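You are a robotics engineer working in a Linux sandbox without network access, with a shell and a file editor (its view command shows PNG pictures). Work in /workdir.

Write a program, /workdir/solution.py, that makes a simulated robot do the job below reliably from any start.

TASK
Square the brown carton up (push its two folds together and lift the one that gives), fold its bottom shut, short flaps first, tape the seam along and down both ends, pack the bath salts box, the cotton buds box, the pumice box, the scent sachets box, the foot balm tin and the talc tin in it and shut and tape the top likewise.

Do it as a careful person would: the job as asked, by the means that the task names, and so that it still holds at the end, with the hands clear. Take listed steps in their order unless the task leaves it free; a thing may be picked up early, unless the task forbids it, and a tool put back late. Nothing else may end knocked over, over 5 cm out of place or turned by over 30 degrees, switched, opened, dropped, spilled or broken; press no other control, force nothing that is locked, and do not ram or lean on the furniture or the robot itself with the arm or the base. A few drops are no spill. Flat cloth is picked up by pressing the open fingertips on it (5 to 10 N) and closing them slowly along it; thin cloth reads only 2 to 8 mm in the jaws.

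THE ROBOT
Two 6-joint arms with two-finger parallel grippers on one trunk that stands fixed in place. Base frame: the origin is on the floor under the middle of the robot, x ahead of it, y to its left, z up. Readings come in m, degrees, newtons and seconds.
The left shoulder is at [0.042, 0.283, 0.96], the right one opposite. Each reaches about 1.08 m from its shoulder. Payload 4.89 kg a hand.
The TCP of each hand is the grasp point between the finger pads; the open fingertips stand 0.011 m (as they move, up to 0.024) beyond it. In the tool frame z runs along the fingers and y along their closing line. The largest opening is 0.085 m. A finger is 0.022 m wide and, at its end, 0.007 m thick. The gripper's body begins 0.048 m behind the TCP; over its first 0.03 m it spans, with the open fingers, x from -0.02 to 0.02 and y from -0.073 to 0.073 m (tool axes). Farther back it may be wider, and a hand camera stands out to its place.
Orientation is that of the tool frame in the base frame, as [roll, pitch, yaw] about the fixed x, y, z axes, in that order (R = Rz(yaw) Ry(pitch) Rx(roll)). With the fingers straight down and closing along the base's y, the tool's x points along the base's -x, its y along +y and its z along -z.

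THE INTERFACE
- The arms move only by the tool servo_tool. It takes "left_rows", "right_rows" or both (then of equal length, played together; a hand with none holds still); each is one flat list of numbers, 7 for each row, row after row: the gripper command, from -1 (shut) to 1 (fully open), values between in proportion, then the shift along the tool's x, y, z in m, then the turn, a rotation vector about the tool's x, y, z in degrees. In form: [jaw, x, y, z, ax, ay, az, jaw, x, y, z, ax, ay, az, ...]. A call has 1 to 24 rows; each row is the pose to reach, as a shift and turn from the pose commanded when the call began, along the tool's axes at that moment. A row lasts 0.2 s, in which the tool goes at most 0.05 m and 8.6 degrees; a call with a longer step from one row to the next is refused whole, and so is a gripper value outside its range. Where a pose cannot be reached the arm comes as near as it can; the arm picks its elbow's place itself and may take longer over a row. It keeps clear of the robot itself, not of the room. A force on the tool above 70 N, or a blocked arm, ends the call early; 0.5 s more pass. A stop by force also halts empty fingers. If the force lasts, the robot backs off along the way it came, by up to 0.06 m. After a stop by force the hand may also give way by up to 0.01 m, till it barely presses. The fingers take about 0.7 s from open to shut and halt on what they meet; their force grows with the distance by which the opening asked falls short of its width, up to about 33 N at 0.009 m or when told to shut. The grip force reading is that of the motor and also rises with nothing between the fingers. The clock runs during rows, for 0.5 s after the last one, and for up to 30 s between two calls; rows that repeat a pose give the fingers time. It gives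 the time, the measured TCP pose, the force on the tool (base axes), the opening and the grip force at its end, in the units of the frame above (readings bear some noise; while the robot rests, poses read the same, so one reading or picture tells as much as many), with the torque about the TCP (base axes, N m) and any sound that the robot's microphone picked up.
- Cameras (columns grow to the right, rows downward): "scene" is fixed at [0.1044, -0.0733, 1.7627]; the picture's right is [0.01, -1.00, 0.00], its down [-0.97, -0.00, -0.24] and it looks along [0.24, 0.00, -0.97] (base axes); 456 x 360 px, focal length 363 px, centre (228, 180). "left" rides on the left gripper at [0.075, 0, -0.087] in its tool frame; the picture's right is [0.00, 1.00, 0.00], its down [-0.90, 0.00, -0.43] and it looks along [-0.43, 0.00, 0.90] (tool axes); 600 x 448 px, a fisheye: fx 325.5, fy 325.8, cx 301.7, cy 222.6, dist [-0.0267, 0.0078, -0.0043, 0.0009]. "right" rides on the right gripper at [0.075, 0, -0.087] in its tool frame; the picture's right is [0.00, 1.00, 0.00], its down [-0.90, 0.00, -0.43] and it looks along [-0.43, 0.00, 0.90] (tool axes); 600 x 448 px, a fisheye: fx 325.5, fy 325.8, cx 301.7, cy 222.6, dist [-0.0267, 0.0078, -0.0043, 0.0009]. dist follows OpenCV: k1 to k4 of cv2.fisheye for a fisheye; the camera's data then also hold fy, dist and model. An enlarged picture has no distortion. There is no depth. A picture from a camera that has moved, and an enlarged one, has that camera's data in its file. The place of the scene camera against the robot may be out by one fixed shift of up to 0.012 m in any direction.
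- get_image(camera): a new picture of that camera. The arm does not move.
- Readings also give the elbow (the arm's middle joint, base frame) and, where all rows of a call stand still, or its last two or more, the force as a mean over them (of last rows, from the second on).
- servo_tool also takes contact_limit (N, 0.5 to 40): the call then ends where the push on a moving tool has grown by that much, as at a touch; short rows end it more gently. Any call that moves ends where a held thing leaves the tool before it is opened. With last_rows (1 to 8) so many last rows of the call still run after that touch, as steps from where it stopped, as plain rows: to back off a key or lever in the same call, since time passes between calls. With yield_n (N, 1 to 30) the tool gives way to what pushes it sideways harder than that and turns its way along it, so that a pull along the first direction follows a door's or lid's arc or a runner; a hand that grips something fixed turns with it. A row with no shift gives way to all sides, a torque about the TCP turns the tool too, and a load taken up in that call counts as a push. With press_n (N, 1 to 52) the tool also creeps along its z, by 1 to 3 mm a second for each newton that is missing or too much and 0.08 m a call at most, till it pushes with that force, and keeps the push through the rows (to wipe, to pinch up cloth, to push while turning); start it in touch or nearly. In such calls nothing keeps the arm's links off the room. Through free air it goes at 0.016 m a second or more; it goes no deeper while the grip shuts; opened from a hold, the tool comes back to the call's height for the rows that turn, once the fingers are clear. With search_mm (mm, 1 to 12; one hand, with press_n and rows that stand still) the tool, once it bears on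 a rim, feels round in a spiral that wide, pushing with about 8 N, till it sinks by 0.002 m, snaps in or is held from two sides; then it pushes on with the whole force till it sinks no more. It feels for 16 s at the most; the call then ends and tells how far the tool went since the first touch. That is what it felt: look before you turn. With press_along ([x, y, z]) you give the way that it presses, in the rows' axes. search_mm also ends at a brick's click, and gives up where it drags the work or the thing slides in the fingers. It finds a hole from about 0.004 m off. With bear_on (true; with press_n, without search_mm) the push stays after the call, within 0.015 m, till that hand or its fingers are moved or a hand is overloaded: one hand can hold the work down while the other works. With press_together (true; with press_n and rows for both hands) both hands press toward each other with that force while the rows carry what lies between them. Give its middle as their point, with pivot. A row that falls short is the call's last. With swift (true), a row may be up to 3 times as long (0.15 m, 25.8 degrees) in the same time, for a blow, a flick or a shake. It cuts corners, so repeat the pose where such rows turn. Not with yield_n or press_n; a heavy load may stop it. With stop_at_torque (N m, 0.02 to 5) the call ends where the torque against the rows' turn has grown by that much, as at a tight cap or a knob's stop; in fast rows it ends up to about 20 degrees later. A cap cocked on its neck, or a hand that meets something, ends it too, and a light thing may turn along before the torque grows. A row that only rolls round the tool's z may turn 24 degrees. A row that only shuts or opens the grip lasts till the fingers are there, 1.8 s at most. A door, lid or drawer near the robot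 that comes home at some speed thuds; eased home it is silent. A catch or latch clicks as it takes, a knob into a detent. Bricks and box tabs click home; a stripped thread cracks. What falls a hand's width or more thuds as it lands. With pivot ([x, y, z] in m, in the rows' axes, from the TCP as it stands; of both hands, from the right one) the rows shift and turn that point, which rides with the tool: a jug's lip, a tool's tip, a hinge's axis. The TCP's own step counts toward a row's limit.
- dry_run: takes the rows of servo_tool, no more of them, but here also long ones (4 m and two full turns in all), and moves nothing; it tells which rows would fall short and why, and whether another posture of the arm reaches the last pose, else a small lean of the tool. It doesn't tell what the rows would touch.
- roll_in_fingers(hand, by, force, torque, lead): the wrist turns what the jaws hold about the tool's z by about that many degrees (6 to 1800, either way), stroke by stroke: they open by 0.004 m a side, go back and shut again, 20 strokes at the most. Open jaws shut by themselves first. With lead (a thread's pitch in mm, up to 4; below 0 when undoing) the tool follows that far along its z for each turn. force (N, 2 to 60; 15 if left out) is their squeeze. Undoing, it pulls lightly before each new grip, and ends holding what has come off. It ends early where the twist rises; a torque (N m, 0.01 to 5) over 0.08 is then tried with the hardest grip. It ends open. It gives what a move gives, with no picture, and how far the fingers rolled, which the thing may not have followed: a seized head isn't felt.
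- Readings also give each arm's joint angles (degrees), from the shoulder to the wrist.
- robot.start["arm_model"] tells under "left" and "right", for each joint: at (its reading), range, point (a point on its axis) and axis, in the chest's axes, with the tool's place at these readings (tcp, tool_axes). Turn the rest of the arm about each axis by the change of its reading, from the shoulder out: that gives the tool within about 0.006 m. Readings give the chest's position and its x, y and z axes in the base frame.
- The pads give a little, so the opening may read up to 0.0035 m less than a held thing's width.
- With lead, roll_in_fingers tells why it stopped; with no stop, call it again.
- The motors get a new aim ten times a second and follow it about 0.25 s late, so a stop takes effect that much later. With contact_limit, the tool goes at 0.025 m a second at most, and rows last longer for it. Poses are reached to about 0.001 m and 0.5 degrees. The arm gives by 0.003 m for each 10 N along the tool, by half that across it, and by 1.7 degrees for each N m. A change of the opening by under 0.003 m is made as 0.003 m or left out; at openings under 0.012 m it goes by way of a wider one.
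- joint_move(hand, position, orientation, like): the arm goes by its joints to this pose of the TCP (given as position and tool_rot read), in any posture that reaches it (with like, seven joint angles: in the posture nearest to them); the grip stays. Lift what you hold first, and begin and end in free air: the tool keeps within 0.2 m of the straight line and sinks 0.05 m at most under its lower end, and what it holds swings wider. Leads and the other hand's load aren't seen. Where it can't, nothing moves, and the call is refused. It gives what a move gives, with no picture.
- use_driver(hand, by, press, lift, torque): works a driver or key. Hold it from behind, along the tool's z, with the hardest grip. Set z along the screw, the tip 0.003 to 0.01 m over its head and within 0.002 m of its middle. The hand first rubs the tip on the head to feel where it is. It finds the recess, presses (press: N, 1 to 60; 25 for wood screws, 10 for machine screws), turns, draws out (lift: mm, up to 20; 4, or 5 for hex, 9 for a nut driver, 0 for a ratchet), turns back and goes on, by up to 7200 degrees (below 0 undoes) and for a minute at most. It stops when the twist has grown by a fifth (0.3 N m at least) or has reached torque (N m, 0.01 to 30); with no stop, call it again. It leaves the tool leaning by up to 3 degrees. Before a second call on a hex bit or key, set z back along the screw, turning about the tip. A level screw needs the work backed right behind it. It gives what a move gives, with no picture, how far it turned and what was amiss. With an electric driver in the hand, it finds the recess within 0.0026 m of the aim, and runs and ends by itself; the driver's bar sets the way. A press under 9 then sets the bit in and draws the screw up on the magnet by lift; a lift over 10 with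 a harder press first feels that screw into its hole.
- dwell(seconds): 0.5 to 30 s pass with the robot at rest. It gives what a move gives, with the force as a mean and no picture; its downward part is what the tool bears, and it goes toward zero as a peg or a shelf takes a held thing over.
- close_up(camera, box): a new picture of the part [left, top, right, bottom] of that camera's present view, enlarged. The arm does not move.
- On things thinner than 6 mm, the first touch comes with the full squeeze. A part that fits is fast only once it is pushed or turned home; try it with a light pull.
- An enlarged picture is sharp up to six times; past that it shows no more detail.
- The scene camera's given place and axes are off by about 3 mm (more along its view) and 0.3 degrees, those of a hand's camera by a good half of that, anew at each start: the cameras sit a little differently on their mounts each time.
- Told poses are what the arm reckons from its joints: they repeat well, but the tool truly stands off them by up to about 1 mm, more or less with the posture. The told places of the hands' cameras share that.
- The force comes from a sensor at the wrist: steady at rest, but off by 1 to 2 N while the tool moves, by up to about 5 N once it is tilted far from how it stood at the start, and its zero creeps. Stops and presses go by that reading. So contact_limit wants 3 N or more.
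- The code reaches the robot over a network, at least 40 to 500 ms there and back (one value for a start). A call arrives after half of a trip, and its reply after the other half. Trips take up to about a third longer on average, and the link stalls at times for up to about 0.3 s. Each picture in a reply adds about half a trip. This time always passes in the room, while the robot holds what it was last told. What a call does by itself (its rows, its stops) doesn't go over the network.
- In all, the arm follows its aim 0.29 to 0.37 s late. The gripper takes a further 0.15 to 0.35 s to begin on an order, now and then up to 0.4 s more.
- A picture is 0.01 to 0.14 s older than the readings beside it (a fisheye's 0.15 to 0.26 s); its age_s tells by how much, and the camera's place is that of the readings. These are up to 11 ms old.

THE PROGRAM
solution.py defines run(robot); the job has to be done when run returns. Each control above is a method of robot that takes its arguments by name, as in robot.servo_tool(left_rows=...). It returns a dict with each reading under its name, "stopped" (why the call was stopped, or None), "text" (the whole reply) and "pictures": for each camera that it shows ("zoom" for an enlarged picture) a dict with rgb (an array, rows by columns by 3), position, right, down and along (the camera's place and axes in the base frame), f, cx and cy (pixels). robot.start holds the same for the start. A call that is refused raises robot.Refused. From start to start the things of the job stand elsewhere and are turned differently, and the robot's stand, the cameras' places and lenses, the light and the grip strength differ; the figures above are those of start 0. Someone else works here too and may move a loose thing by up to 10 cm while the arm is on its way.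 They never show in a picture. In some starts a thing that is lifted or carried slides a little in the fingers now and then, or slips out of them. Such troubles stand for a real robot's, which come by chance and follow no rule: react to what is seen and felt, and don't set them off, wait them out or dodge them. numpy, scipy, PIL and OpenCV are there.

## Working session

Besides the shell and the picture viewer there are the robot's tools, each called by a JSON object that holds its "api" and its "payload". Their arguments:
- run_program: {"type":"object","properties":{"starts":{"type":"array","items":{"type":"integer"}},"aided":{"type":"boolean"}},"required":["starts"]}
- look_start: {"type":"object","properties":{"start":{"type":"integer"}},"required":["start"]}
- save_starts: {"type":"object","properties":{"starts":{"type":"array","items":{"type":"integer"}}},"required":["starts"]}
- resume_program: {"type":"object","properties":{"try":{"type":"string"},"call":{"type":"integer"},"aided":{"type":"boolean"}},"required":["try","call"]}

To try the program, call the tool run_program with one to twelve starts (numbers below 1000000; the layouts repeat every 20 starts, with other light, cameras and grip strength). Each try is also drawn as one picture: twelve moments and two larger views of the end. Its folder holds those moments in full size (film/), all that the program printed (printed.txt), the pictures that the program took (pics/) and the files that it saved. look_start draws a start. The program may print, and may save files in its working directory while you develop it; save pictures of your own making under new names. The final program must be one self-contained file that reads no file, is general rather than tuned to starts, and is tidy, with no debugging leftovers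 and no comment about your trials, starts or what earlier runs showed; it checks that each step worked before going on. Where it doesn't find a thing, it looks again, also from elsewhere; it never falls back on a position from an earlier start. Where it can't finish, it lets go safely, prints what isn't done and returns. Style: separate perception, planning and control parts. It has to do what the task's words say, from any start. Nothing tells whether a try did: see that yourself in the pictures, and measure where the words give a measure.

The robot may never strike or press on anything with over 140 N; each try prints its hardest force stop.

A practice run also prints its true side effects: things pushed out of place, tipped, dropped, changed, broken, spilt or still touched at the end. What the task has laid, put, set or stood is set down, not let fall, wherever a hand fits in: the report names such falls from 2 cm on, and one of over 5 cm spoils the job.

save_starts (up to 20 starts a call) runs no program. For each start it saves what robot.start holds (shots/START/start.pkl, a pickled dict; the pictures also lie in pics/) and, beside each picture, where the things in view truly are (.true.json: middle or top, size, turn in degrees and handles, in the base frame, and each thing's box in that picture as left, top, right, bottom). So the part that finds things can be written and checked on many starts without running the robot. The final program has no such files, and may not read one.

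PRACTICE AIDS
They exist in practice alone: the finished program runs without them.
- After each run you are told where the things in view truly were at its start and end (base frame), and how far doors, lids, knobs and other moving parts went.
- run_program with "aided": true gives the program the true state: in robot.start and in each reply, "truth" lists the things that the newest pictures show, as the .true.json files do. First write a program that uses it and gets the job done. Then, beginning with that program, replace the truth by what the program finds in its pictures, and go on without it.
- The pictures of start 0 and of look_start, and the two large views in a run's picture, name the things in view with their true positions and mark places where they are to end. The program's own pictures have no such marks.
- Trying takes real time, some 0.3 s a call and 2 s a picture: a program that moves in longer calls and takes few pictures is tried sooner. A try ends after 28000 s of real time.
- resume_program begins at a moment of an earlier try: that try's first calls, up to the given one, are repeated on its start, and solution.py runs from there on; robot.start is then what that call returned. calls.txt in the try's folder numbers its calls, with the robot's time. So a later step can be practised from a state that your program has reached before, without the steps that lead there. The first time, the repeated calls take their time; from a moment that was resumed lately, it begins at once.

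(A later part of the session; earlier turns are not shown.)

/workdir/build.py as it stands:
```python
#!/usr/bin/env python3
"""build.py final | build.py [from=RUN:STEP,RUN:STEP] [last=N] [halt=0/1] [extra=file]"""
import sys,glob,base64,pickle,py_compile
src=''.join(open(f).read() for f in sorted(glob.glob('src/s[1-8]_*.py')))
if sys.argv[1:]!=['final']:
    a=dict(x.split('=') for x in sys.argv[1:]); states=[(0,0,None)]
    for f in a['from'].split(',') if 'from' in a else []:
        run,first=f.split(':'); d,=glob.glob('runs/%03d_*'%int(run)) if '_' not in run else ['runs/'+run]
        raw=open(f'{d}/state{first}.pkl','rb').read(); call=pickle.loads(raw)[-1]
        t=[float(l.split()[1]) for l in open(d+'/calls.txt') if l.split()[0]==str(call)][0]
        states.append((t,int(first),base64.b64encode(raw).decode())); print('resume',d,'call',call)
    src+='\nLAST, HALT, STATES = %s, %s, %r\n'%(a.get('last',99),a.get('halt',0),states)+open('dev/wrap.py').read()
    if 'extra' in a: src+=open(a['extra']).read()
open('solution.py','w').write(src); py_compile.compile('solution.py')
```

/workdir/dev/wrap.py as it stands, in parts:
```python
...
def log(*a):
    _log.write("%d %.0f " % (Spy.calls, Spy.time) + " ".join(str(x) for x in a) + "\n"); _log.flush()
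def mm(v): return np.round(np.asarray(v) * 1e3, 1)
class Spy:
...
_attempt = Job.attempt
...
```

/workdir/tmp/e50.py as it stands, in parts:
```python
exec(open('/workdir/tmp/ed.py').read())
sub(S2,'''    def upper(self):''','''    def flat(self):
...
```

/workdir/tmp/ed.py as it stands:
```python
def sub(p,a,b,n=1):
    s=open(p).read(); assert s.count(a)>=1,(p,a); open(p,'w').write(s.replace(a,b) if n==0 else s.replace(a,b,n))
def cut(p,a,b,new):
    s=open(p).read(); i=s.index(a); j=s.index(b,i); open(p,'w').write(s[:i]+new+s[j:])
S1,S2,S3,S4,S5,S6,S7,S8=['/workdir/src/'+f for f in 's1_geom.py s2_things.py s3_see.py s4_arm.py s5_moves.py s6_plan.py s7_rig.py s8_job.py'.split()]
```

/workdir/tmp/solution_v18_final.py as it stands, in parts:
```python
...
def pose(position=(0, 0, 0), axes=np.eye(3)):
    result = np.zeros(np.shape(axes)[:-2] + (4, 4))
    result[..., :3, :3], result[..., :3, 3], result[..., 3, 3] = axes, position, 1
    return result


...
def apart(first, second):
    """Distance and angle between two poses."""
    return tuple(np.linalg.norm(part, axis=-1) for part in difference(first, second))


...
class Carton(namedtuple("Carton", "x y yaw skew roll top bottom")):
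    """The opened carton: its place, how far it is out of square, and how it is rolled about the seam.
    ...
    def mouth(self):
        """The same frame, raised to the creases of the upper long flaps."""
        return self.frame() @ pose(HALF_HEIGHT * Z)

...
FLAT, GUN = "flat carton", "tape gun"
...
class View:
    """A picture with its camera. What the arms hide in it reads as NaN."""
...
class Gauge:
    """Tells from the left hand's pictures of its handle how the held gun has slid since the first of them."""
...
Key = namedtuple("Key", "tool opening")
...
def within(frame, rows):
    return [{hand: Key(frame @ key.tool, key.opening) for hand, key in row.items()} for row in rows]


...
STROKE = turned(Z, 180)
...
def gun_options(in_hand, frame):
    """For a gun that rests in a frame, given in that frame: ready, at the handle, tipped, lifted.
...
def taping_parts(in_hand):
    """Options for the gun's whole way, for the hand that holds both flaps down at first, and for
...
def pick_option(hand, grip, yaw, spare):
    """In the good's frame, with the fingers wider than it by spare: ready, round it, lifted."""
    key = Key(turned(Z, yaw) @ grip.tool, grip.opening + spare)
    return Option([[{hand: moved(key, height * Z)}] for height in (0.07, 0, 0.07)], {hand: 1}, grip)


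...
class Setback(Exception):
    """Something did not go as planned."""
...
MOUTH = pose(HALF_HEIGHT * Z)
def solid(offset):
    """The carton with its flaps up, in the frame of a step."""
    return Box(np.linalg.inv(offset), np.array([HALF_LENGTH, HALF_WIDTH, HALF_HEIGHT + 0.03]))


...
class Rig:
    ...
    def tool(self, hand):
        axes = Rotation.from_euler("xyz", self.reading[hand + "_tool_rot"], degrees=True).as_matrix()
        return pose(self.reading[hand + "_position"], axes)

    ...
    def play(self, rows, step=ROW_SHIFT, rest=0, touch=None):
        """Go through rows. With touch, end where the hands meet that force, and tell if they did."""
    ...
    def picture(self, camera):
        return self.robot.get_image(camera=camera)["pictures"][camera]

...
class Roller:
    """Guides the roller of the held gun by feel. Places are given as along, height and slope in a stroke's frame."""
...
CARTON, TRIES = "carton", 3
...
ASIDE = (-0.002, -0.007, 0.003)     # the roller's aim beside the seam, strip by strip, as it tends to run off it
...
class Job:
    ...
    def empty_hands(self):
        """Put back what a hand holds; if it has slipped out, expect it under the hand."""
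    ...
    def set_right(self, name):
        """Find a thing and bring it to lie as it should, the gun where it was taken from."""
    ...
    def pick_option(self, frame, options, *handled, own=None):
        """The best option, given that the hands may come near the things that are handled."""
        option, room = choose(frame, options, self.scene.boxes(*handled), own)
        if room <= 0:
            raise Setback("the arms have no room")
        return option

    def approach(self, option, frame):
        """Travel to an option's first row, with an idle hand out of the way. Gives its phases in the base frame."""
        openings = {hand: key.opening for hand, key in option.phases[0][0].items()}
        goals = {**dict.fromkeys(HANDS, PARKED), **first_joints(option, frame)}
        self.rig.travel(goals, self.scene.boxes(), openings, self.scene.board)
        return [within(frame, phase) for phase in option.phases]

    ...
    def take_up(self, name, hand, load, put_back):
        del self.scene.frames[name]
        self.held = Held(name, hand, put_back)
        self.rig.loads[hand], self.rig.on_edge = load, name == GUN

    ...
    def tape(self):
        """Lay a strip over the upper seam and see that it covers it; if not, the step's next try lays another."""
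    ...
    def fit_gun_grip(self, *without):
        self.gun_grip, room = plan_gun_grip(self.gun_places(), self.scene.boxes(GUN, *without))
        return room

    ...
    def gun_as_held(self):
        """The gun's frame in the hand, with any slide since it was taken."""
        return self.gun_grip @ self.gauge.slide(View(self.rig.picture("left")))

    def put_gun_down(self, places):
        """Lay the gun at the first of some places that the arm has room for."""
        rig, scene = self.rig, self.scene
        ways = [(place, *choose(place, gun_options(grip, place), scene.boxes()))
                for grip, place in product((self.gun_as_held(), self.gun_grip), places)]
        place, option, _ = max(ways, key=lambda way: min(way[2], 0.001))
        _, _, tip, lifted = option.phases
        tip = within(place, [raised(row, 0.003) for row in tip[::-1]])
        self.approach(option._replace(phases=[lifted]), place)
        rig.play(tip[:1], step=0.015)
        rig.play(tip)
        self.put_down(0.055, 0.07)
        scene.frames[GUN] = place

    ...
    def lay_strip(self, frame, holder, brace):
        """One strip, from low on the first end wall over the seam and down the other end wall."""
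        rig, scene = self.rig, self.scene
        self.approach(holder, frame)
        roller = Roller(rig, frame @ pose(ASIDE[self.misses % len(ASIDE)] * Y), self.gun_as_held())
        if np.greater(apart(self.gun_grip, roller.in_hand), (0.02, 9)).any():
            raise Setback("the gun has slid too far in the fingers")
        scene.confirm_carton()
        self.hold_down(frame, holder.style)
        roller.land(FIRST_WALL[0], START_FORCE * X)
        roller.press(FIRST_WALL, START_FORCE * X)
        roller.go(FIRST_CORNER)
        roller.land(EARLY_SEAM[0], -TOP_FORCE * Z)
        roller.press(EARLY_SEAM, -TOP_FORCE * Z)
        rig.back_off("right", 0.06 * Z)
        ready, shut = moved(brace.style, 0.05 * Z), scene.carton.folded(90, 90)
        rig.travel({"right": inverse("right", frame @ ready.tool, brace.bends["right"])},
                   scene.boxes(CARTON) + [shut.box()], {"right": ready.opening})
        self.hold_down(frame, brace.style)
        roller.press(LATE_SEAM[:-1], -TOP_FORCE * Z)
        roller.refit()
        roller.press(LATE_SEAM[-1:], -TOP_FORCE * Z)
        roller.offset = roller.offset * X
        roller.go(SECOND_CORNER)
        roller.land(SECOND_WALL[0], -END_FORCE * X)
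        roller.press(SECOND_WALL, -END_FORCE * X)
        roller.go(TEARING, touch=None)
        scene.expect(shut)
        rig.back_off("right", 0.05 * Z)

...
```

```bash
cd /workdir && grep -h "gauge\|probe\|PROBE" runs/078_start132/log.txt runs/079_start132/log.txt runs/080_start132/log.txt | cut -c1-200 | head -40; cat > tmp/e19.py <<'EOF'
exec(open('/workdir/tmp/ed.py').read())
sub(S8, '''    def put_gun_down(self, places):''', '''    def gun_well_held(self):
        in_hand = self.gun_as_held()
        if np.greater(apart(self.gun_grip, in_hand), (0.02, 9)).any():
            raise Setback("the gun has slid too far in the fingers")
        return in_hand

    def put_gun_down(self, places):''')
sub(S8, '''        self.approach(holder, frame)
        roller = Roller(rig, frame @ pose(ASIDE[self.misses % len(ASIDE)] * Y), self.gun_as_held())
        if np.greater(apart(self.gun_grip, roller.in_hand), (0.02, 9)).any():
            raise Setback("the gun has slid too far in the fingers")
''', '''        self.gun_well_held()
        self.approach(holder, frame)
        roller = Roller(rig, frame @ pose(ASIDE[self.misses % len(ASIDE)] * Y), self.gun_well_held())
''')
EOF
python3 tmp/e19.py && ./build.py last=6 && diff -r src tmp/src_v18
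```

```text
diff -r src/s8_job.py tmp/src_v18/s8_job.py
622,627d621
<     def gun_well_held(self):
<         in_hand = self.gun_as_held()
<         if np.greater(apart(self.gun_grip, in_hand), (0.02, 9)).any():
<             raise Setback("the gun has slid too far in the fingers")
<         return in_hand
< 
652d645
<         self.gun_well_held()
654c647,649
<         roller = Roller(rig, frame @ pose(ASIDE[self.misses % len(ASIDE)] * Y), self.gun_well_held())
---
>         roller = Roller(rig, frame @ pose(ASIDE[self.misses % len(ASIDE)] * Y), self.gun_as_held())
>         if np.greater(apart(self.gun_grip, roller.in_hand), (0.02, 9)).any():
>             raise Setback("the gun has slid too far in the fingers")
```

{"api": "run_program", "payload": {"starts": [132,133,135,137,139,140], "aided": true}}

```text
start 132: the program ran to its end; ended at 493 s after 186 calls; force stops 0; side effects: none; picture: runs/081_start132/film.png
truly, at the start (base frame, m): brown carton middle [0.395, 0.26, 0.75], turned -90.0 degrees; bath salts box middle [0.492, -0.158, 0.766], turned 6.0 degrees; brown carton inside top [0.35, 0.26, 0.826], turned -90.0 degrees; cotton buds box middle [0.542, -0.045, 0.764], turned 117.0 degrees; pumice box middle [0.41, -0.175, 0.762], turned -90.0 degrees; scent sachets box middle [0.431, -0.065, 0.763], turned -176.0 degrees; foot balm tin middle [0.26, -0.204, 0.763], turned -101.0 degrees; talc tin middle [0.266, -0.063, 0.767], turned 35.0 degrees; brown carton left top flap middle [0.48, 0.295, 0.756], turned to 0.0 degrees (shut 90.0, open 0.0); carton leaflet middle [0.736, 0.058, 0.873], turned -88.0 degrees; red tape gun middle [0.407, 0.522, 0.777], turned -2.0 degrees; brown carton front top flap middle [0.484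, 0.26, 0.75], turned to 0.0 degrees (shut 90.0, open 0.0); brown carton right top flap middle [0.48, 0.075, 0.752], turned to -0.0 degrees (shut 90.0, open 0.0); brown carton back top flap middle [0.484, 0.11, 0.759], turned to 0.0 degrees (shut 90.0, open 0.0); brown carton right wall middle [0.395, 0.075, 0.752], turned to 2.0 degrees (shut 90.0, open 0.0); brown carton left wall middle [0.395, 0.295, 0.756], turned to 2.0 degrees (shut 90.0, open 0.0)
truly, at the end (base frame, m): brown carton middle [0.369, 0.155, 0.874], turned -120.0 degrees; bath salts box middle [0.492, -0.158, 0.766], turned 6.0 degrees; brown carton inside top [0.436, 0.117, 0.919], turned -120.0 degrees; cotton buds box middle [0.542, -0.045, 0.764], turned 117.0 degrees; pumice box middle [0.41, -0.175, 0.762], turned -90.0 degrees; scent sachets box middle [0.431, -0.065, 0.763], turned -176.0 degrees; foot balm tin middle [0.26, -0.204, 0.763], turned -101.0 degrees; talc tin middle [0.266, -0.063, 0.767], turned 35.0 degrees; red tape gun middle [0.408, 0.524, 0.777], turned -2.0 degrees
truly, parts that move: brown carton left top flap turns from 90 (shut) to 0 (open) degrees: 0 at the start, 0 to 0 on the way, 0 at the end; brown carton front top flap turns from 90 (shut) to 0 (open) degrees: 0 at the start, 0 to 1.4 on the way, 0.3 at the end; brown carton right top flap turns from 90 (shut) to 0 (open) degrees: -0 at the start, -0 to -0 on the way, 0 at the end; brown carton back top flap turns from 90 (shut) to 0 (open) degrees: 0 at the start, -0.8 to 1.6 on the way, 0.4 at the end; brown carton right wall turns from 90 (shut) to 0 (open) degrees: 2 at the start, 2 to 127 on the way, 90.4 at the end; brown carton left wall turns from 90 (shut) to 0 (open) degrees: 2 at the start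, 2 to 127 on the way, 90.4 at the end; brown carton left bottom flap turns from 90 (shut) to 0 (open) degrees: 0 at the start, 0 to 136.5 on the way, 90 at the end; brown carton front bottom flap turns from 90 (shut) to 0 (open) degrees: 0 at the start, 0 to 90.3 on the way, 90.2 at the end

start 133: the program ran to its end; ended at 454 s after 179 calls; force stops 0; side effects: none; picture: runs/081_start133/film.png
truly, at the start (base frame, m): brown carton middle [0.38, 0.204, 0.75], turned -90.0 degrees; bath salts box middle [0.477, -0.196, 0.766], turned 2.0 degrees; brown carton inside top [0.335, 0.203, 0.826], turned -90.0 degrees; cotton buds box middle [0.446, -0.107, 0.764], turned -89.0 degrees; pumice box middle [0.374, -0.2, 0.762], turned -170.0 degrees; scent sachets box middle [0.316, -0.116, 0.763], turned -53.0 degrees; foot balm tin middle [0.352, -0.272, 0.763], turned 174.0 degrees; talc tin middle [0.233, -0.154, 0.767], turned -117.0 degrees; carton leaflet middle [0.727, 0.012, 0.873], turned -85.0 degrees; brown carton left top flap middle [0.464, 0.239, 0.756], turned to 0.0 degrees (shut 90.0, open 0.0); brown carton front top flap middle [0.468, 0.204, 0.75], turned to 0.0 degrees (shut 90.0, open 0.0); brown carton right top flap middle [0.465, 0.019, 0.752], turned to -0.0 degrees (shut 90.0, open 0.0); brown carton back top flap middle [0.469, 0.054, 0.759], turned to 0.0 degrees (shut 90.0, open 0.0); brown carton left wall middle [0.379, 0.239, 0.756], turned to 2.0 degrees (shut 90.0, open 0.0); red tape gun middle [0.39, 0.465, 0.777], turned -2.0 degrees; brown carton right wall middle [0.38, 0.018, 0.752], turned to 2.0 degrees (shut 90.0, open 0.0)
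truly, at the end (base frame, m): brown carton middle [0.357, 0.177, 0.874], turned -119.0 degrees; bath salts box middle [0.477, -0.196, 0.766], turned 2.0 degrees; brown carton inside top [0.424, 0.139, 0.919], turned -119.0 degrees; cotton buds box middle [0.446, -0.107, 0.764], turned -89.0 degrees; pumice box middle [0.374, -0.2, 0.762], turned -170.0 degrees; scent sachets box middle [0.316, -0.116, 0.763], turned -53.0 degrees; foot balm tin middle [0.353, -0.271, 0.763], turned 174.0 degrees; talc tin middle [0.233, -0.154, 0.767], turned -117.0 degrees; brown carton left wall middle [0.479, 0.237, 0.874], turned to 89.7 degrees (shut 90.0, open 0.0); brown carton left bottom flap middle [0.46, 0.203, 0.921], turned to 90.0 degrees (shut 90.0, open 0.0); brown carton left top flap middle [0.479, 0.237, 0.79], turned to 0.0 degrees (shut 90.0, open 0.0); brown carton front bottom flap middle [0.391, 0.158, 0.925], turned to 90.2 degrees (shut 90.0, open 0.0); brown carton back bottom flap middle [0.458, 0.12, 0.925], turned to 90.3 degrees (shut 90.0, open 0.0); brown carton back wall middle [0.491, 0.101, 0.874], turned to 90.3 degrees (shut 90.0, open 0.0); red tape gun middle [0.392, 0.466, 0.777], turned -2.0 degrees; brown carton back top flap middle [0.491, 0.102, 0.786], turned to 0.8 degrees (shut 90.0, open 0.0)
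truly, parts that move: brown carton left top flap turns from 90 (shut) to 0 (open) degrees: 0 at the start, 0 to 0 on the way, 0 at the end; brown carton front top flap turns from 90 (shut) to 0 (open) degrees: 0 at the start, 0 to 1.9 on the way, 0.2 at the end; brown carton right top flap turns from 90 (shut) to 0 (open) degrees: -0 at the start, -0 to -0 on the way, -0 at the end; brown carton back top flap turns from 90 (shut) to 0 (open) degrees: 0 at the start, -0.6 to 0.8 on the way, 0.8 at the end; brown carton left wall turns from 90 (shut) to 0 (open) degrees: 2 at the start, 2 to 126.6 on the way, 89.7 at the end; brown carton right wall turns from 90 (shut) to 0 (open) degrees: 2 at the start, 2 to 126.6 on the way, 89.7 at the end; brown carton left bottom flap turns from 90 (shut) to 0 (open) degrees: 0 at the start, 0 to 134.6 on the way, 90 at the end; brown carton front bottom flap turns from 90 (shut) to 0 (open) degrees: 0 at the start, 0 to 90.3 on the way, 90.2 at the end

start 135: the program ran to its end; ended at 472 s after 176 calls; force stops 0; side effects: none; picture: runs/081_start135/film.png
truly, at the start (base frame, m): bath salts box middle [0.316, -0.203, 0.766], turned 95.0 degrees; brown carton inside top [0.4, 0.11, 0.826], turned -90.0 degrees; cotton buds box middle [0.594, -0.311, 0.764], turned 116.0 degrees; pumice box middle [0.434, -0.359, 0.762], turned -159.0 degrees; scent sachets box middle [0.46, -0.217, 0.763], turned -90.0 degrees; foot balm tin middle [0.3, -0.351, 0.763], turned 150.0 degrees; talc tin middle [0.393, -0.258, 0.767], turned 65.0 degrees; brown carton left top flap middle [0.53, 0.145, 0.756], turned to 0.0 degrees (shut 90.0, open 0.0); brown carton front top flap middle [0.534, 0.11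, 0.75], turned to 0.0 degrees (shut 90.0, open 0.0); brown carton left wall middle [0.445, 0.145, 0.756], turned to 2.0 degrees (shut 90.0, open 0.0); packing board middle [0.455, 0.045, 0.744], turned -90.0 degrees; brown carton back top flap middle [0.534, -0.04, 0.759], turned to 0.0 degrees (shut 90.0, open 0.0); brown carton left bottom flap middle [0.36, 0.145, 0.756], turned to 0.0 degrees (shut 90.0, open 0.0); brown carton back wall middle [0.445, -0.04, 0.759], turned to 178.0 degrees (shut 90.0, open 0.0); brown carton front bottom flap middle [0.356, 0.11, 0.75], turned to 0.0 degrees (shut 90.0, open 0.0); red tape gun middle [0.457, 0.372, 0.777], turned -2.0 degrees
truly, at the end (base frame, m): brown carton middle [0.352, 0.154, 0.874], turned -109.0 degrees; bath salts box middle [0.316, -0.203, 0.766], turned 95.0 degrees; brown carton inside top [0.424, 0.129, 0.919], turned -109.0 degrees; cotton buds box middle [0.594, -0.311, 0.764], turned 116.0 degrees; pumice box middle [0.434, -0.359, 0.762], turned -158.0 degrees; scent sachets box middle [0.46, -0.217, 0.763], turned -90.0 degrees; foot balm tin middle [0.3, -0.351, 0.763], turned 150.0 degrees; talc tin middle [0.393, -0.258, 0.767], turned 65.0 degrees; brown carton left bottom flap middle [0.446, 0.196, 0.921], turned to 90.0 degrees (shut 90.0, open 0.0); brown carton left wall middle [0.461, 0.231, 0.874], turned to 87.5 degrees (shut 90.0, open 0.0); brown carton front bottom flap middle [0.388, 0.141, 0.925], turned to 90.2 degrees (shut 90.0, open 0.0); brown carton back bottom flap middle [0.459, 0.11, 0.925], turned to 90.3 degrees (shut 90.0, open 0.0); brown carton left top flap middle [0.461, 0.231, 0.79], turned to -0.0 degrees (shut 90.0, open 0.0); red tape gun middle [0.457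, 0.37, 0.777], turned -3.0 degrees; brown carton right bottom flap middle [0.401, 0.056, 0.921], turned to 90.0 degrees (shut 90.0, open 0.0); brown carton back wall middle [0.495, 0.097, 0.874], turned to 92.5 degrees (shut 90.0, open 0.0)
truly, parts that move: brown carton left top flap turns from 90 (shut) to 0 (open) degrees: 0 at the start, 0 to 0 on the way, -0 at the end; brown carton front top flap turns from 90 (shut) to 0 (open) degrees: 0 at the start, -0.3 to 3.7 on the way, -0.1 at the end; brown carton left wall turns from 90 (shut) to 0 (open) degrees: 2 at the start, 2 to 127.5 on the way, 87.5 at the end; brown carton back top flap turns from 90 (shut) to 0 (open) degrees: 0 at the start, -2.2 to 1.1 on the way, 1.1 at the end; brown carton left bottom flap turns from 90 (shut) to 0 (open) degrees: 0 at the start, 0 to 139.4 on the way, 90 at the end; brown carton back wall turns from 90 (shut) to 0 (open) degrees: 178 at the start, 52.5 to 178 on the way, 92.5 at the end; brown carton front bottom flap turns from 90 (shut) to 0 (open) degrees: 0 at the start, -0.1 to 90.3 on the way, 90.2 at the end; brown carton right top flap turns from 90 (shut) to 0 (open) degrees: -0 at the start, -0 to -0 on the way, -0 at the end

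start 137: the program ran to its end; ended at 533 s after 182 calls; force stops 0; side effects: none; picture: runs/081_start137/film.png
truly, at the start (base frame, m): bath salts box middle [0.566, -0.267, 0.766], turned 124.0 degrees; brown carton inside top [0.387, 0.152, 0.826], turned -90.0 degrees; cotton buds box middle [0.545, -0.172, 0.764], turned -90.0 degrees; pumice box middle [0.385, -0.298, 0.762], turned -94.0 degrees; scent sachets box middle [0.442, -0.152, 0.763], turned -113.0 degrees; foot balm tin middle [0.368, -0.16, 0.763], turned 90.0 degrees; talc tin middle [0.292, -0.188, 0.767], turned 49.0 degrees; brown carton left top flap middle [0.517, 0.187, 0.756], turned to 0.0 degrees (shut 90.0, open 0.0); brown carton front top flap middle [0.521, 0.152, 0.75], turned to 0.0 degrees (shut 90.0, open 0.0); brown carton left wall middle [0.432, 0.187, 0.756], turned to 2.0 degrees (shut 90.0, open 0.0); packing board middle [0.442, 0.087, 0.744], turned -90.0 degrees; brown carton back top flap middle [0.52, 0.002, 0.759], turned to 0.0 degrees (shut 90.0, open 0.0); brown carton left bottom flap middle [0.347, 0.187, 0.756], turned to 0.0 degrees (shut 90.0, open 0.0); brown carton back wall middle [0.431, 0.002, 0.759], turned to 178.0 degrees (shut 90.0, open 0.0); brown carton front bottom flap middle [0.343, 0.152, 0.75], turned to 0.0 degrees (shut 90.0, open 0.0); brown carton right top flap middle [0.516, -0.033, 0.752], turned to -0.0 degrees (shut 90.0, open 0.0)
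truly, at the end (base frame, m): brown carton middle [0.376, 0.164, 0.874], turned -120.0 degrees; bath salts box middle [0.566, -0.266, 0.766], turned 124.0 degrees; brown carton inside top [0.442, 0.125, 0.919], turned -120.0 degrees; cotton buds box middle [0.546, -0.171, 0.764], turned -90.0 degrees; pumice box middle [0.385, -0.298, 0.762], turned -94.0 degrees; scent sachets box middle [0.442, -0.152, 0.763], turned -113.0 degrees; foot balm tin middle [0.369, -0.16, 0.763], turned 90.0 degrees; talc tin middle [0.293, -0.188, 0.767], turned 49.0 degrees; brown carton left wall middle [0.499, 0.223, 0.874], turned to 90.5 degrees (shut 90.0, open 0.0); brown carton left bottom flap middle [0.48, 0.189, 0.921], turned to 90.0 degrees (shut 90.0, open 0.0); brown carton left top flap middle [0.499, 0.223, 0.79], turned to 0.0 degrees (shut 90.0, open 0.0); red tape gun middle [0.446, 0.411, 0.777], turned -2.0 degrees; brown carton back bottom flap middle [0.476, 0.107, 0.925], turned to 90.3 degrees (shut 90.0, open 0.0); brown carton front bottom flap middle [0.409, 0.145, 0.925], turned to 90.2 degrees (shut 90.0, open 0.0); brown carton back wall middle [0.509, 0.088, 0.874], turned to 89.5 degrees (shut 90.0, open 0.0); brown carton right bottom flap middle [0.405, 0.062, 0.921], turned to 90.0 degrees (shut 90.0, open 0.0)
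truly, parts that move: brown carton left top flap turns from 90 (shut) to 0 (open) degrees: 0 at the start, 0 to 0 on the way, 0 at the end; brown carton front top flap turns from 90 (shut) to 0 (open) degrees: 0 at the start, -0.1 to 1.1 on the way, -0.1 at the end; brown carton left wall turns from 90 (shut) to 0 (open) degrees: 2 at the start, 2 to 126.8 on the way, 90.5 at the end; brown carton back top flap turns from 90 (shut) to 0 (open) degrees: 0 at the start, -0.8 to 1.1 on the way, 1.1 at the end; brown carton left bottom flap turns from 90 (shut) to 0 (open) degrees: 0 at the start, 0 to 140.5 on the way, 90 at the end; brown carton back wall turns from 90 (shut) to 0 (open) degrees: 178 at the start, 53.2 to 178 on the way, 89.5 at the end; brown carton front bottom flap turns from 90 (shut) to 0 (open) degrees: 0 at the start, -0.1 to 90.3 on the way, 90.2 at the end; brown carton right top flap turns from 90 (shut) to 0 (open) degrees: -0 at the start, -0 to -0 on the way, -0 at the end

start 139: the program ran to its end; ended at 422 s after 159 calls; force stops 0; side effects: none; picture: runs/081_start139/film.png
truly, at the start (base frame, m): bath salts box middle [0.51, -0.275, 0.766], turned -90.0 degrees; brown carton inside top [0.35, 0.16, 0.826], turned -90.0 degrees; cotton buds box middle [0.51, -0.163, 0.764], turned -90.0 degrees; pumice box middle [0.41, -0.275, 0.762], turned -90.0 degrees; scent sachets box middle [0.41, -0.167, 0.763], turned -90.0 degrees; foot balm tin middle [0.248, -0.246, 0.763], turned -33.0 degrees; talc tin middle [0.316, -0.146, 0.767], turned 169.0 degrees; brown carton left top flap middle [0.48, 0.195, 0.756], turned to 0.0 degrees (shut 90.0, open 0.0); brown carton front top flap middle [0.484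, 0.16, 0.75], turned to 0.0 degrees (shut 90.0, open 0.0); brown carton left wall middle [0.395, 0.195, 0.756], turned to 2.0 degrees (shut 90.0, open 0.0); packing board middle [0.405, 0.095, 0.744], turned -90.0 degrees; carton leaflet middle [0.708, -0.06, 0.873], turned -87.0 degrees; red tape gun middle [0.407, 0.422, 0.777], turned -2.0 degrees; brown carton left bottom flap middle [0.31, 0.195, 0.756], turned to 0.0 degrees (shut 90.0, open 0.0); brown carton back top flap middle [0.484, 0.01, 0.759], turned to 0.0 degrees (shut 90.0, open 0.0); brown carton front bottom flap middle [0.306, 0.16, 0.75], turned to 0.0 degrees (shut 90.0, open 0.0)
truly, at the end (base frame, m): brown carton middle [0.334, 0.163, 0.874], turned -109.0 degrees; bath salts box middle [0.51, -0.275, 0.766], turned -90.0 degrees; brown carton inside top [0.406, 0.138, 0.919], turned -109.0 degrees; cotton buds box middle [0.51, -0.163, 0.764], turned -90.0 degrees; pumice box middle [0.41, -0.275, 0.762], turned -90.0 degrees; scent sachets box middle [0.454, -0.188, 0.763], turned -87.0 degrees; foot balm tin middle [0.248, -0.246, 0.763], turned -33.0 degrees; talc tin middle [0.316, -0.146, 0.767], turned 169.0 degrees; brown carton left wall middle [0.442, 0.24, 0.874], turned to 87.5 degrees (shut 90.0, open 0.0); brown carton left bottom flap middle [0.428, 0.205, 0.921], turned to 90.0 degrees (shut 90.0, open 0.0); brown carton left top flap middle [0.442, 0.24, 0.79], turned to 0.0 degrees (shut 90.0, open 0.0); red tape gun middle [0.408, 0.422, 0.777], turned -2.0 degrees; brown carton back bottom flap middle [0.44, 0.119, 0.925], turned to 90.3 degrees (shut 90.0, open 0.0); brown carton front bottom flap middle [0.37, 0.151, 0.925], turned to 90.2 degrees (shut 90.0, open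 0.0); brown carton back wall middle [0.476, 0.106, 0.874], turned to 92.5 degrees (shut 90.0, open 0.0); brown carton back top flap middle [0.476, 0.106, 0.786], turned to 1.1 degrees (shut 90.0, open 0.0)
truly, parts that move: brown carton left top flap turns from 90 (shut) to 0 (open) degrees: 0 at the start, 0 to 0 on the way, 0 at the end; brown carton front top flap turns from 90 (shut) to 0 (open) degrees: 0 at the start, -0.2 to 1.5 on the way, -0.2 at the end; brown carton left wall turns from 90 (shut) to 0 (open) degrees: 2 at the start, 2 to 127.1 on the way, 87.5 at the end; brown carton left bottom flap turns from 90 (shut) to 0 (open) degrees: 0 at the start, 0 to 141 on the way, 90 at the end; brown carton back top flap turns from 90 (shut) to 0 (open) degrees: 0 at the start, -0.3 to 1.2 on the way, 1.1 at the end; brown carton front bottom flap turns from 90 (shut) to 0 (open) degrees: 0 at the start, -0.3 to 90.3 on the way, 90.2 at the end; brown carton right top flap turns from 90 (shut) to 0 (open) degrees: -0 at the start, -0 to -0 on the way, 0 at the end; brown carton right bottom flap turns from 90 (shut) to 0 (open) degrees: -0 at the start, -0 to 138.3 on the way, 90 at the end

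start 140: the program ran to its end; ended at 442 s after 173 calls; force stops 0; side effects: none; picture: runs/081_start140/film.png
truly, at the start (base frame, m): bath salts box middle [0.402, -0.156, 0.766], turned 8.0 degrees; brown carton inside top [0.35, 0.16, 0.826], turned -90.0 degrees; cotton buds box middle [0.517, -0.175, 0.764], turned -55.0 degrees; pumice box middle [0.257, -0.283, 0.762], turned -91.0 degrees; scent sachets box middle [0.416, -0.312, 0.763], turned -7.0 degrees; foot balm tin middle [0.334, -0.293, 0.763], turned -70.0 degrees; talc tin middle [0.291, -0.203, 0.767], turned 19.0 degrees; brown carton left top flap middle [0.48, 0.195, 0.756], turned to 0.0 degrees (shut 90.0, open 0.0); brown carton front top flap middle [0.484, 0.16, 0.75], turned to 0.0 degrees (shut 90.0, open 0.0); brown carton left wall middle [0.395, 0.195, 0.756], turned to 2.0 degrees (shut 90.0, open 0.0); brown carton back top flap middle [0.484, 0.01, 0.759], turned to 0.0 degrees (shut 90.0, open 0.0); packing board middle [0.405, 0.095, 0.744], turned -90.0 degrees; carton leaflet middle [0.724, -0.064, 0.873], turned -88.0 degrees; brown carton back wall middle [0.395, 0.01, 0.759], turned to 178.0 degrees (shut 90.0, open 0.0); brown carton right top flap middle [0.48, -0.025, 0.752], turned to -0.0 degrees (shut 90.0, open 0.0); brown carton left bottom flap middle [0.31, 0.195, 0.756], turned to 0.0 degrees (shut 90.0, open 0.0)
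truly, at the end (base frame, m): brown carton middle [0.334, 0.162, 0.874], turned -109.0 degrees; bath salts box middle [0.402, -0.156, 0.766], turned 8.0 degrees; brown carton inside top [0.407, 0.137, 0.919], turned -109.0 degrees; cotton buds box middle [0.517, -0.175, 0.764], turned -55.0 degrees; pumice box middle [0.257, -0.283, 0.762], turned -91.0 degrees; scent sachets box middle [0.416, -0.312, 0.763], turned -7.0 degrees; foot balm tin middle [0.334, -0.293, 0.763], turned -70.0 degrees; talc tin middle [0.291, -0.203, 0.767], turned 19.0 degrees; brown carton left wall middle [0.442, 0.24, 0.874], turned to 87.5 degrees (shut 90.0, open 0.0); brown carton left bottom flap middle [0.429, 0.204, 0.921], turned to 90.0 degrees (shut 90.0, open 0.0); brown carton left top flap middle [0.442, 0.24, 0.79], turned to 0.0 degrees (shut 90.0, open 0.0); red tape gun middle [0.408, 0.422, 0.777], turned -2.0 degrees; brown carton back bottom flap middle [0.441, 0.118, 0.925], turned to 90.3 degrees (shut 90.0, open 0.0); brown carton front bottom flap middle [0.371, 0.149, 0.925], turned to 90.2 degrees (shut 90.0, open 0.0); brown carton back wall middle [0.478, 0.106, 0.874], turned to 92.5 degrees (shut 90.0, open 0.0); brown carton back top flap middle [0.477, 0.106, 0.786], turned to 1.0 degrees (shut 90.0, open 0.0)
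truly, parts that move: brown carton left top flap turns from 90 (shut) to 0 (open) degrees: 0 at the start, 0 to 0 on the way, 0 at the end; brown carton front top flap turns from 90 (shut) to 0 (open) degrees: 0 at the start, -0.1 to 1.5 on the way, -0.1 at the end; brown carton left wall turns from 90 (shut) to 0 (open) degrees: 2 at the start, 2 to 126.9 on the way, 87.5 at the end; brown carton back top flap turns from 90 (shut) to 0 (open) degrees: 0 at the start, -0.2 to 1.2 on the way, 1 at the end; brown carton back wall turns from 90 (shut) to 0 (open) degrees: 178 at the start, 53.1 to 178 on the way, 92.5 at the end; brown carton right top flap turns from 90 (shut) to 0 (open) degrees: -0 at the start, -0 to -0 on the way, -0 at the end; brown carton left bottom flap turns from 90 (shut) to 0 (open) degrees: 0 at the start, 0 to 140.8 on the way, 90 at the end; brown carton right wall turns from 90 (shut) to 0 (open) degrees: 2 at the start, 2 to 126.9 on the way, 87.5 at the end
```

```bash
cd /workdir && for d in runs/081_*; do echo == $d; grep -h "gauge\|SETBACK\|thud" $d/log.txt | cut -c1-200; done
```

```text
== runs/081_start132
113 310 gauge du -0.0 dw -0.0 true du 0.0 dw -1.1
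116 316 gauge du 0.2 dw 0.4 true du -0.1 dw -2.3
121 337 gauge du -0.5 dw -0.1 true du -0.4 dw -4.7
168 453 gauge du -0.1 dw -0.1 true du -0.0 dw 0.8
== runs/081_start133
105 275 gauge du -0.0 dw -0.0 true du 0.2 dw -0.2
108 282 gauge du 0.1 dw 0.4 true du 0.6 dw -4.0
115 306 gauge du -0.6 dw -0.7 true du 1.1 dw -6.5
161 417 gauge du -0.4 dw -0.6 true du 1.0 dw 1.4
== runs/081_start135
108 303 gauge du -0.0 dw -0.0 true du 0.6 dw -0.9
111 309 gauge du -0.3 dw 0.3 true du 1.2 dw -2.0
115 327 gauge du -0.4 dw -1.0 true du 1.3 dw -0.6
159 434 gauge du -0.5 dw -0.6 true du 0.8 dw 1.7
== runs/081_start137
114 347 gauge du 0.0 dw 0.0 true du 1.7 dw 0.7
117 354 gauge du -0.0 dw -0.8 true du 2.9 dw -5.7
121 374 gauge du -0.7 dw -2.2 true du 4.1 dw -6.7
165 490 gauge du -0.3 dw -0.7 true du 4.1 dw 0.7
== runs/081_start139
93 254 gauge du -0.0 dw -0.0 true du 2.1 dw -0.5
96 260 gauge du -0.7 dw 3.1 true du 1.2 dw -0.2
99 280 gauge du -0.8 dw -1.2 true du 1.7 dw 0.9
142 384 gauge du -0.6 dw -1.0 true du 1.3 dw 1.6
== runs/081_start140
102 268 gauge du -0.0 dw -0.0 true du -0.5 dw -0.7
105 274 gauge du -0.4 dw 1.7 true du -0.5 dw -1.0
109 292 gauge du -0.6 dw -0.9 true du -0.0 dw -0.4
156 406 gauge du -0.3 dw 0.1 true du 0.5 dw 3.4
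```

```bash
cd /workdir && tail -45 runs/080_start132/solution.py | cut -c1-220; grep -v MSG runs/080_start132/log.txt | head -20 | cut -c1-200
```

```text
    n[0] += 1; sc = self.scene
    _, FIRST, STATE = min(STATES, key=lambda s: abs(s[0] - self.rig.robot.start["time_s"]))
    if n[0] < FIRST: return None
    if n[0] == FIRST and STATE:
        sc.board, sc.frames, c, _, g, self.packed, Spy.calls = pickle.loads(base64.b64decode(STATE))
        sc.camera_error = g[1] * np.ones(3) * (np.ndim(g[1]) > 0)
        sc.carton = Carton(*c) if c else None; sc.places = dict(sc.frames)
        self.gun_grip = g[0]; self.homes = g[2] if isinstance(g[2], dict) else {} if g[2] is None else {GUN: g[2]}
        if len(g) > 3: sc.places = g[3]
        if sc.carton: sc.locate_carton()
    if self.gun_grip is not None: pickle.dump((sc.board, sc.frames, tuple(sc.carton) if sc.carton else None, None, (self.gun_grip, sc.camera_error, self.homes, sc.places), self.packed, Spy.calls), open("state%d.pkl" % n[
    log("=== STEP", n[0])
    if n[0] > LAST: raise SystemExit
    return _attempt(self, step)
Job.attempt = attempt
def run(robot):
    global _job
    _job = Job(Spy(robot))
    try: _job.run()
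    except SystemExit: log("halted")
    except Exception: log(traceback.format_exc()); raise
def _spy_roller(name):
    inner = getattr(Roller, name)
    def _w(self, *a):
        try: return inner(self, *a)
        finally: log("  ROLLER", name, "offset", mm(self.offset))
    setattr(Roller, name, _w)
for _n in ("land", "press", "refit"): _spy_roller(_n)

def run(robot):
    global _job, GUN_TIP
    _job = job = Job(Spy(robot)); rig = job.rig; grip = gun_in_hand(0)
    def turn(tag):
        rig.robot.get_image(camera="left"); g = Spy.truth["red tape gun"]
        c, h = apply(np.linalg.inv(rig.tool("left") @ grip), [g["centre"], g["handles"][0]])
        log("TURN", tag, GUN_TIP, "%.1f" % np.degrees(np.arctan2(h[2] - c[2], c[0] - h[0])), mm(c).tolist())
        return g
    for n, GUN_TIP in enumerate((65, 65, 58, 50, 42)):
        g = turn("rest"); place = placed(*g["centre"][:2], BOARD_Z + GUN_LEVEL, g["yaw"])
        if n == 0: place = rig.tool("left") @ grip; rig.aim["left"] = Key(rig.tool("left"), 0.0)
        ready, at, tip, lifted = (within(place, ph) for ph in gun_options(grip, place)[0].phases)
        if n: rig.play(ready); rig.play(at, step=0.01); rig.grip("left", 0.0)
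        rig.play(tip); turn("tipped")
        rig.play(lifted, step=0.015); turn("lifted")
        rig.play(tip[-1:], step=0.015); rig.play(tip[::-1]); rig.grip("left", 0.055); rig.play(ready)
1 0 TURN rest 65 -0.0 [-0.3, 0.2, 0.2]
2 312  l z832 e0.5 F[ 1.   1.2 -3.2] T[-2.6  1.8 -0.7] o22.1 g32
3 312 TURN tipped 65 1.2 [-0.4, 0.2, -2.9]
4 314  l z902 e0.6 F[ 1.6  1.  -5.8] T[-2.1  4.4 -1.8] o22.1 g31
5 314 TURN lifted 65 27.9 [1.1, 1.1, -21.6]
6 316  l z836 e4.8 F[-5.6  0.3 16.6] T[-6.6 -8.9 -2.7] o23.3 g32
7 321  l z777 e0.7 F[ 0.7  0.5 -2.1] T[-2.8  0.  -0.5] o22.1 g32
8 323 grip l z777 e0.7 F[0.6 0.6 0.2] T[-0.8  0.9  0. ] o55.7 g0
9 324  l z847 e0.4 F[ 0.6  0.9 -0.4] T[-1.4  1.1 -0.1] o55.7 g0
10 324 TURN rest 65 0.2 [3.5, 1.4, -69.9]
11 325  l z847 e0.2 F[ 0.5  0.5 -0.5] T[-0.9  0.9 -0.1] o55.7 g0
12 327  l z777 e0.7 F[0.7 1.6 0.2] T[-2.2  1.1  0. ] o55.7 g0
13 330 grip l z777 e0.5 F[1.4 1.  0.2] T[-1.8  1.6 -0.6] o22.1 g31
14 334  l z832 e0.4 F[ 0.6  1.  -5.5] T[-3.1  3.8 -0.4] o22.1 g32
15 334 TURN tipped 65 1.4 [0.3, 0.6, -1.2]
16 336  l z902 e0.3 F[ 0.8  1.2 -5.5] T[-3.1  4.1 -0.8] o22.1 g32
17 336 TURN lifted 65 1.2 [0.3, 0.7, -0.7]
18 338  l z832 e0.3 F[ 0.8  1.1 -5.1] T[-2.5  4.  -0.5] o22.1 g32
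19 342  l z778 e1.5 F[ 0.7  0.3 -1.8] T[-2.8 -0.8 -0.6] o22.1 g32
20 344 grip l z777 e0.7 F[0.5 0.8 0. ] T[-1.3  0.9  0.1] o55.7 g0
```

```bash
cd /workdir && cat > tmp/x19.py <<'EOF'

def run(robot):
    global _job
    _job = job = Job(Spy(robot)); rig, sc = job.rig, job.scene
    sc.board, sc.frames, c, _, g, job.packed, _ = pickle.loads(base64.b64decode(STATES[1][2]))
    sc.camera_error, sc.carton, job.gun_grip, job.homes, sc.places = g[1], Carton(*c), g[0], g[2], g[3]
    job.fit_gun_grip(CARTON)
    rig.aim["left"] = Key(rig.tool("left"), 0.0)
    place = sc.frames[GUN] = rig.tool("left") @ job.gun_grip
    log("place", mm(place[:3, 3]), place[2, 2])
    first = [1]
    def step():
        self = job
        if not first: return job.tape()
        first.pop()
        frame = sc.carton.mouth() @ STROKE
        _, holders, braces = taping_parts(self.gun_grip)
        holder, brace = (self.pick_option(frame, options, CARTON, GUN, own=solid(MOUTH)) for options in (holders, braces))
        option = self.pick_option(place, gun_options(self.gun_grip, place), GUN)
        _, at, tip, lifted = (within(place, phase) for phase in option.phases)
        self.gauge = Gauge(View(rig.picture("left")), place)
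        home = self.homes.setdefault(GUN, place)
        self.take_up(GUN, "left", option.load, lambda: self.put_gun_down(filter(upright, (home, place))))
        rig.play(tip); rig.play(lifted, step=0.015)
        self.lay_strip(frame, holder, brace)
        self.empty_hands()
    try:
        log("result", _attempt(job, step)); log("result", _attempt(job, lambda: job.set_right(GUN)))
    except Exception: log(traceback.format_exc()); raise
EOF
./build.py from=081_start132:5 extra=tmp/x19.py
```

```text
resume runs/081_start132 call 87
```

{"api": "resume_program", "payload": {"try": "077_start132", "call": 113, "aided": true}}

```text
start 132: the program ran to its end; ended at 552 s after 102 calls; force stops 0; side effects: none; picture: runs/082_start132/film.png
truly, at the start (base frame, m): brown carton middle [0.395, 0.26, 0.75], turned -90.0 degrees; bath salts box middle [0.492, -0.158, 0.766], turned 6.0 degrees; brown carton inside top [0.35, 0.26, 0.826], turned -90.0 degrees; cotton buds box middle [0.542, -0.045, 0.764], turned 117.0 degrees; pumice box middle [0.41, -0.175, 0.762], turned -90.0 degrees; scent sachets box middle [0.431, -0.065, 0.763], turned -176.0 degrees; foot balm tin middle [0.26, -0.204, 0.763], turned -101.0 degrees; talc tin middle [0.266, -0.063, 0.767], turned 35.0 degrees; brown carton left top flap middle [0.48, 0.295, 0.756], turned to 0.0 degrees (shut 90.0, open 0.0); carton leaflet middle [0.736, 0.058, 0.873], turned -88.0 degrees; red tape gun middle [0.407, 0.522, 0.777], turned -2.0 degrees; brown carton front top flap middle [0.484, 0.26, 0.75], turned to 0.0 degrees (shut 90.0, open 0.0); brown carton right top flap middle [0.48, 0.075, 0.752], turned to -0.0 degrees (shut 90.0, open 0.0); brown carton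 back top flap middle [0.484, 0.11, 0.759], turned to 0.0 degrees (shut 90.0, open 0.0); brown carton right wall middle [0.395, 0.075, 0.752], turned to 2.0 degrees (shut 90.0, open 0.0); brown carton left wall middle [0.395, 0.295, 0.756], turned to 2.0 degrees (shut 90.0, open 0.0)
truly, at the end (base frame, m): brown carton middle [0.37, 0.154, 0.874], turned -120.0 degrees; bath salts box middle [0.492, -0.158, 0.766], turned 6.0 degrees; brown carton inside top [0.437, 0.115, 0.919], turned -120.0 degrees; cotton buds box middle [0.542, -0.045, 0.764], turned 117.0 degrees; pumice box middle [0.41, -0.175, 0.762], turned -90.0 degrees; scent sachets box middle [0.431, -0.065, 0.763], turned -176.0 degrees; foot balm tin middle [0.26, -0.204, 0.763], turned -101.0 degrees; talc tin middle [0.266, -0.063, 0.767], turned 35.0 degrees; brown carton left wall middle [0.494, 0.213, 0.874], turned to 90.7 degrees (shut 90.0, open 0.0); brown carton left bottom flap middle [0.475, 0.18, 0.921], turned to 90.0 degrees (shut 90.0, open 0.0); brown carton left top flap middle [0.494, 0.213, 0.79], turned to 0.0 degrees (shut 90.0, open 0.0); red tape gun middle [0.389, 0.495, 0.777], turned 11.0 degrees; brown carton front bottom flap middle [0.403, 0.135, 0.925], turned to 90.2 degrees (shut 90.0, open 0.0); brown carton back bottom flap middle [0.471, 0.098, 0.925], turned to 90.3 degrees (shut 90.0, open 0.0); brown carton back wall middle [0.505, 0.079, 0.874], turned to 89.3 degrees (shut 90.0, open 0.0); packing board middle [0.405, 0.195, 0.744], turned -90.0 degrees
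truly, parts that move: brown carton left top flap turns from 90 (shut) to 0 (open) degrees: 0 at the start, 0 to 0 on the way, 0 at the end; brown carton front top flap turns from 90 (shut) to 0 (open) degrees: 0 at the start, -0.1 to 1.2 on the way, -0.1 at the end; brown carton right top flap turns from 90 (shut) to 0 (open) degrees: -0 at the start, -0 to -0 on the way, -0 at the end; brown carton back top flap turns from 90 (shut) to 0 (open) degrees: 0 at the start, -0.2 to 1 on the way, 1 at the end; brown carton right wall turns from 90 (shut) to 0 (open) degrees: 2 at the start, 2 to 90.7 on the way, 90.7 at the end; brown carton left wall turns from 90 (shut) to 0 (open) degrees: 2 at the start, 2 to 90.7 on the way, 90.7 at the end; brown carton left bottom flap turns from 90 (shut) to 0 (open) degrees: 86.9 at the start, 86.9 to 90 on the way, 90 at the end; brown carton front bottom flap turns from 90 (shut) to 0 (open) degrees: 49.9 at the start, 49.9 to 90.3 on the way, 90.2 at the end
```

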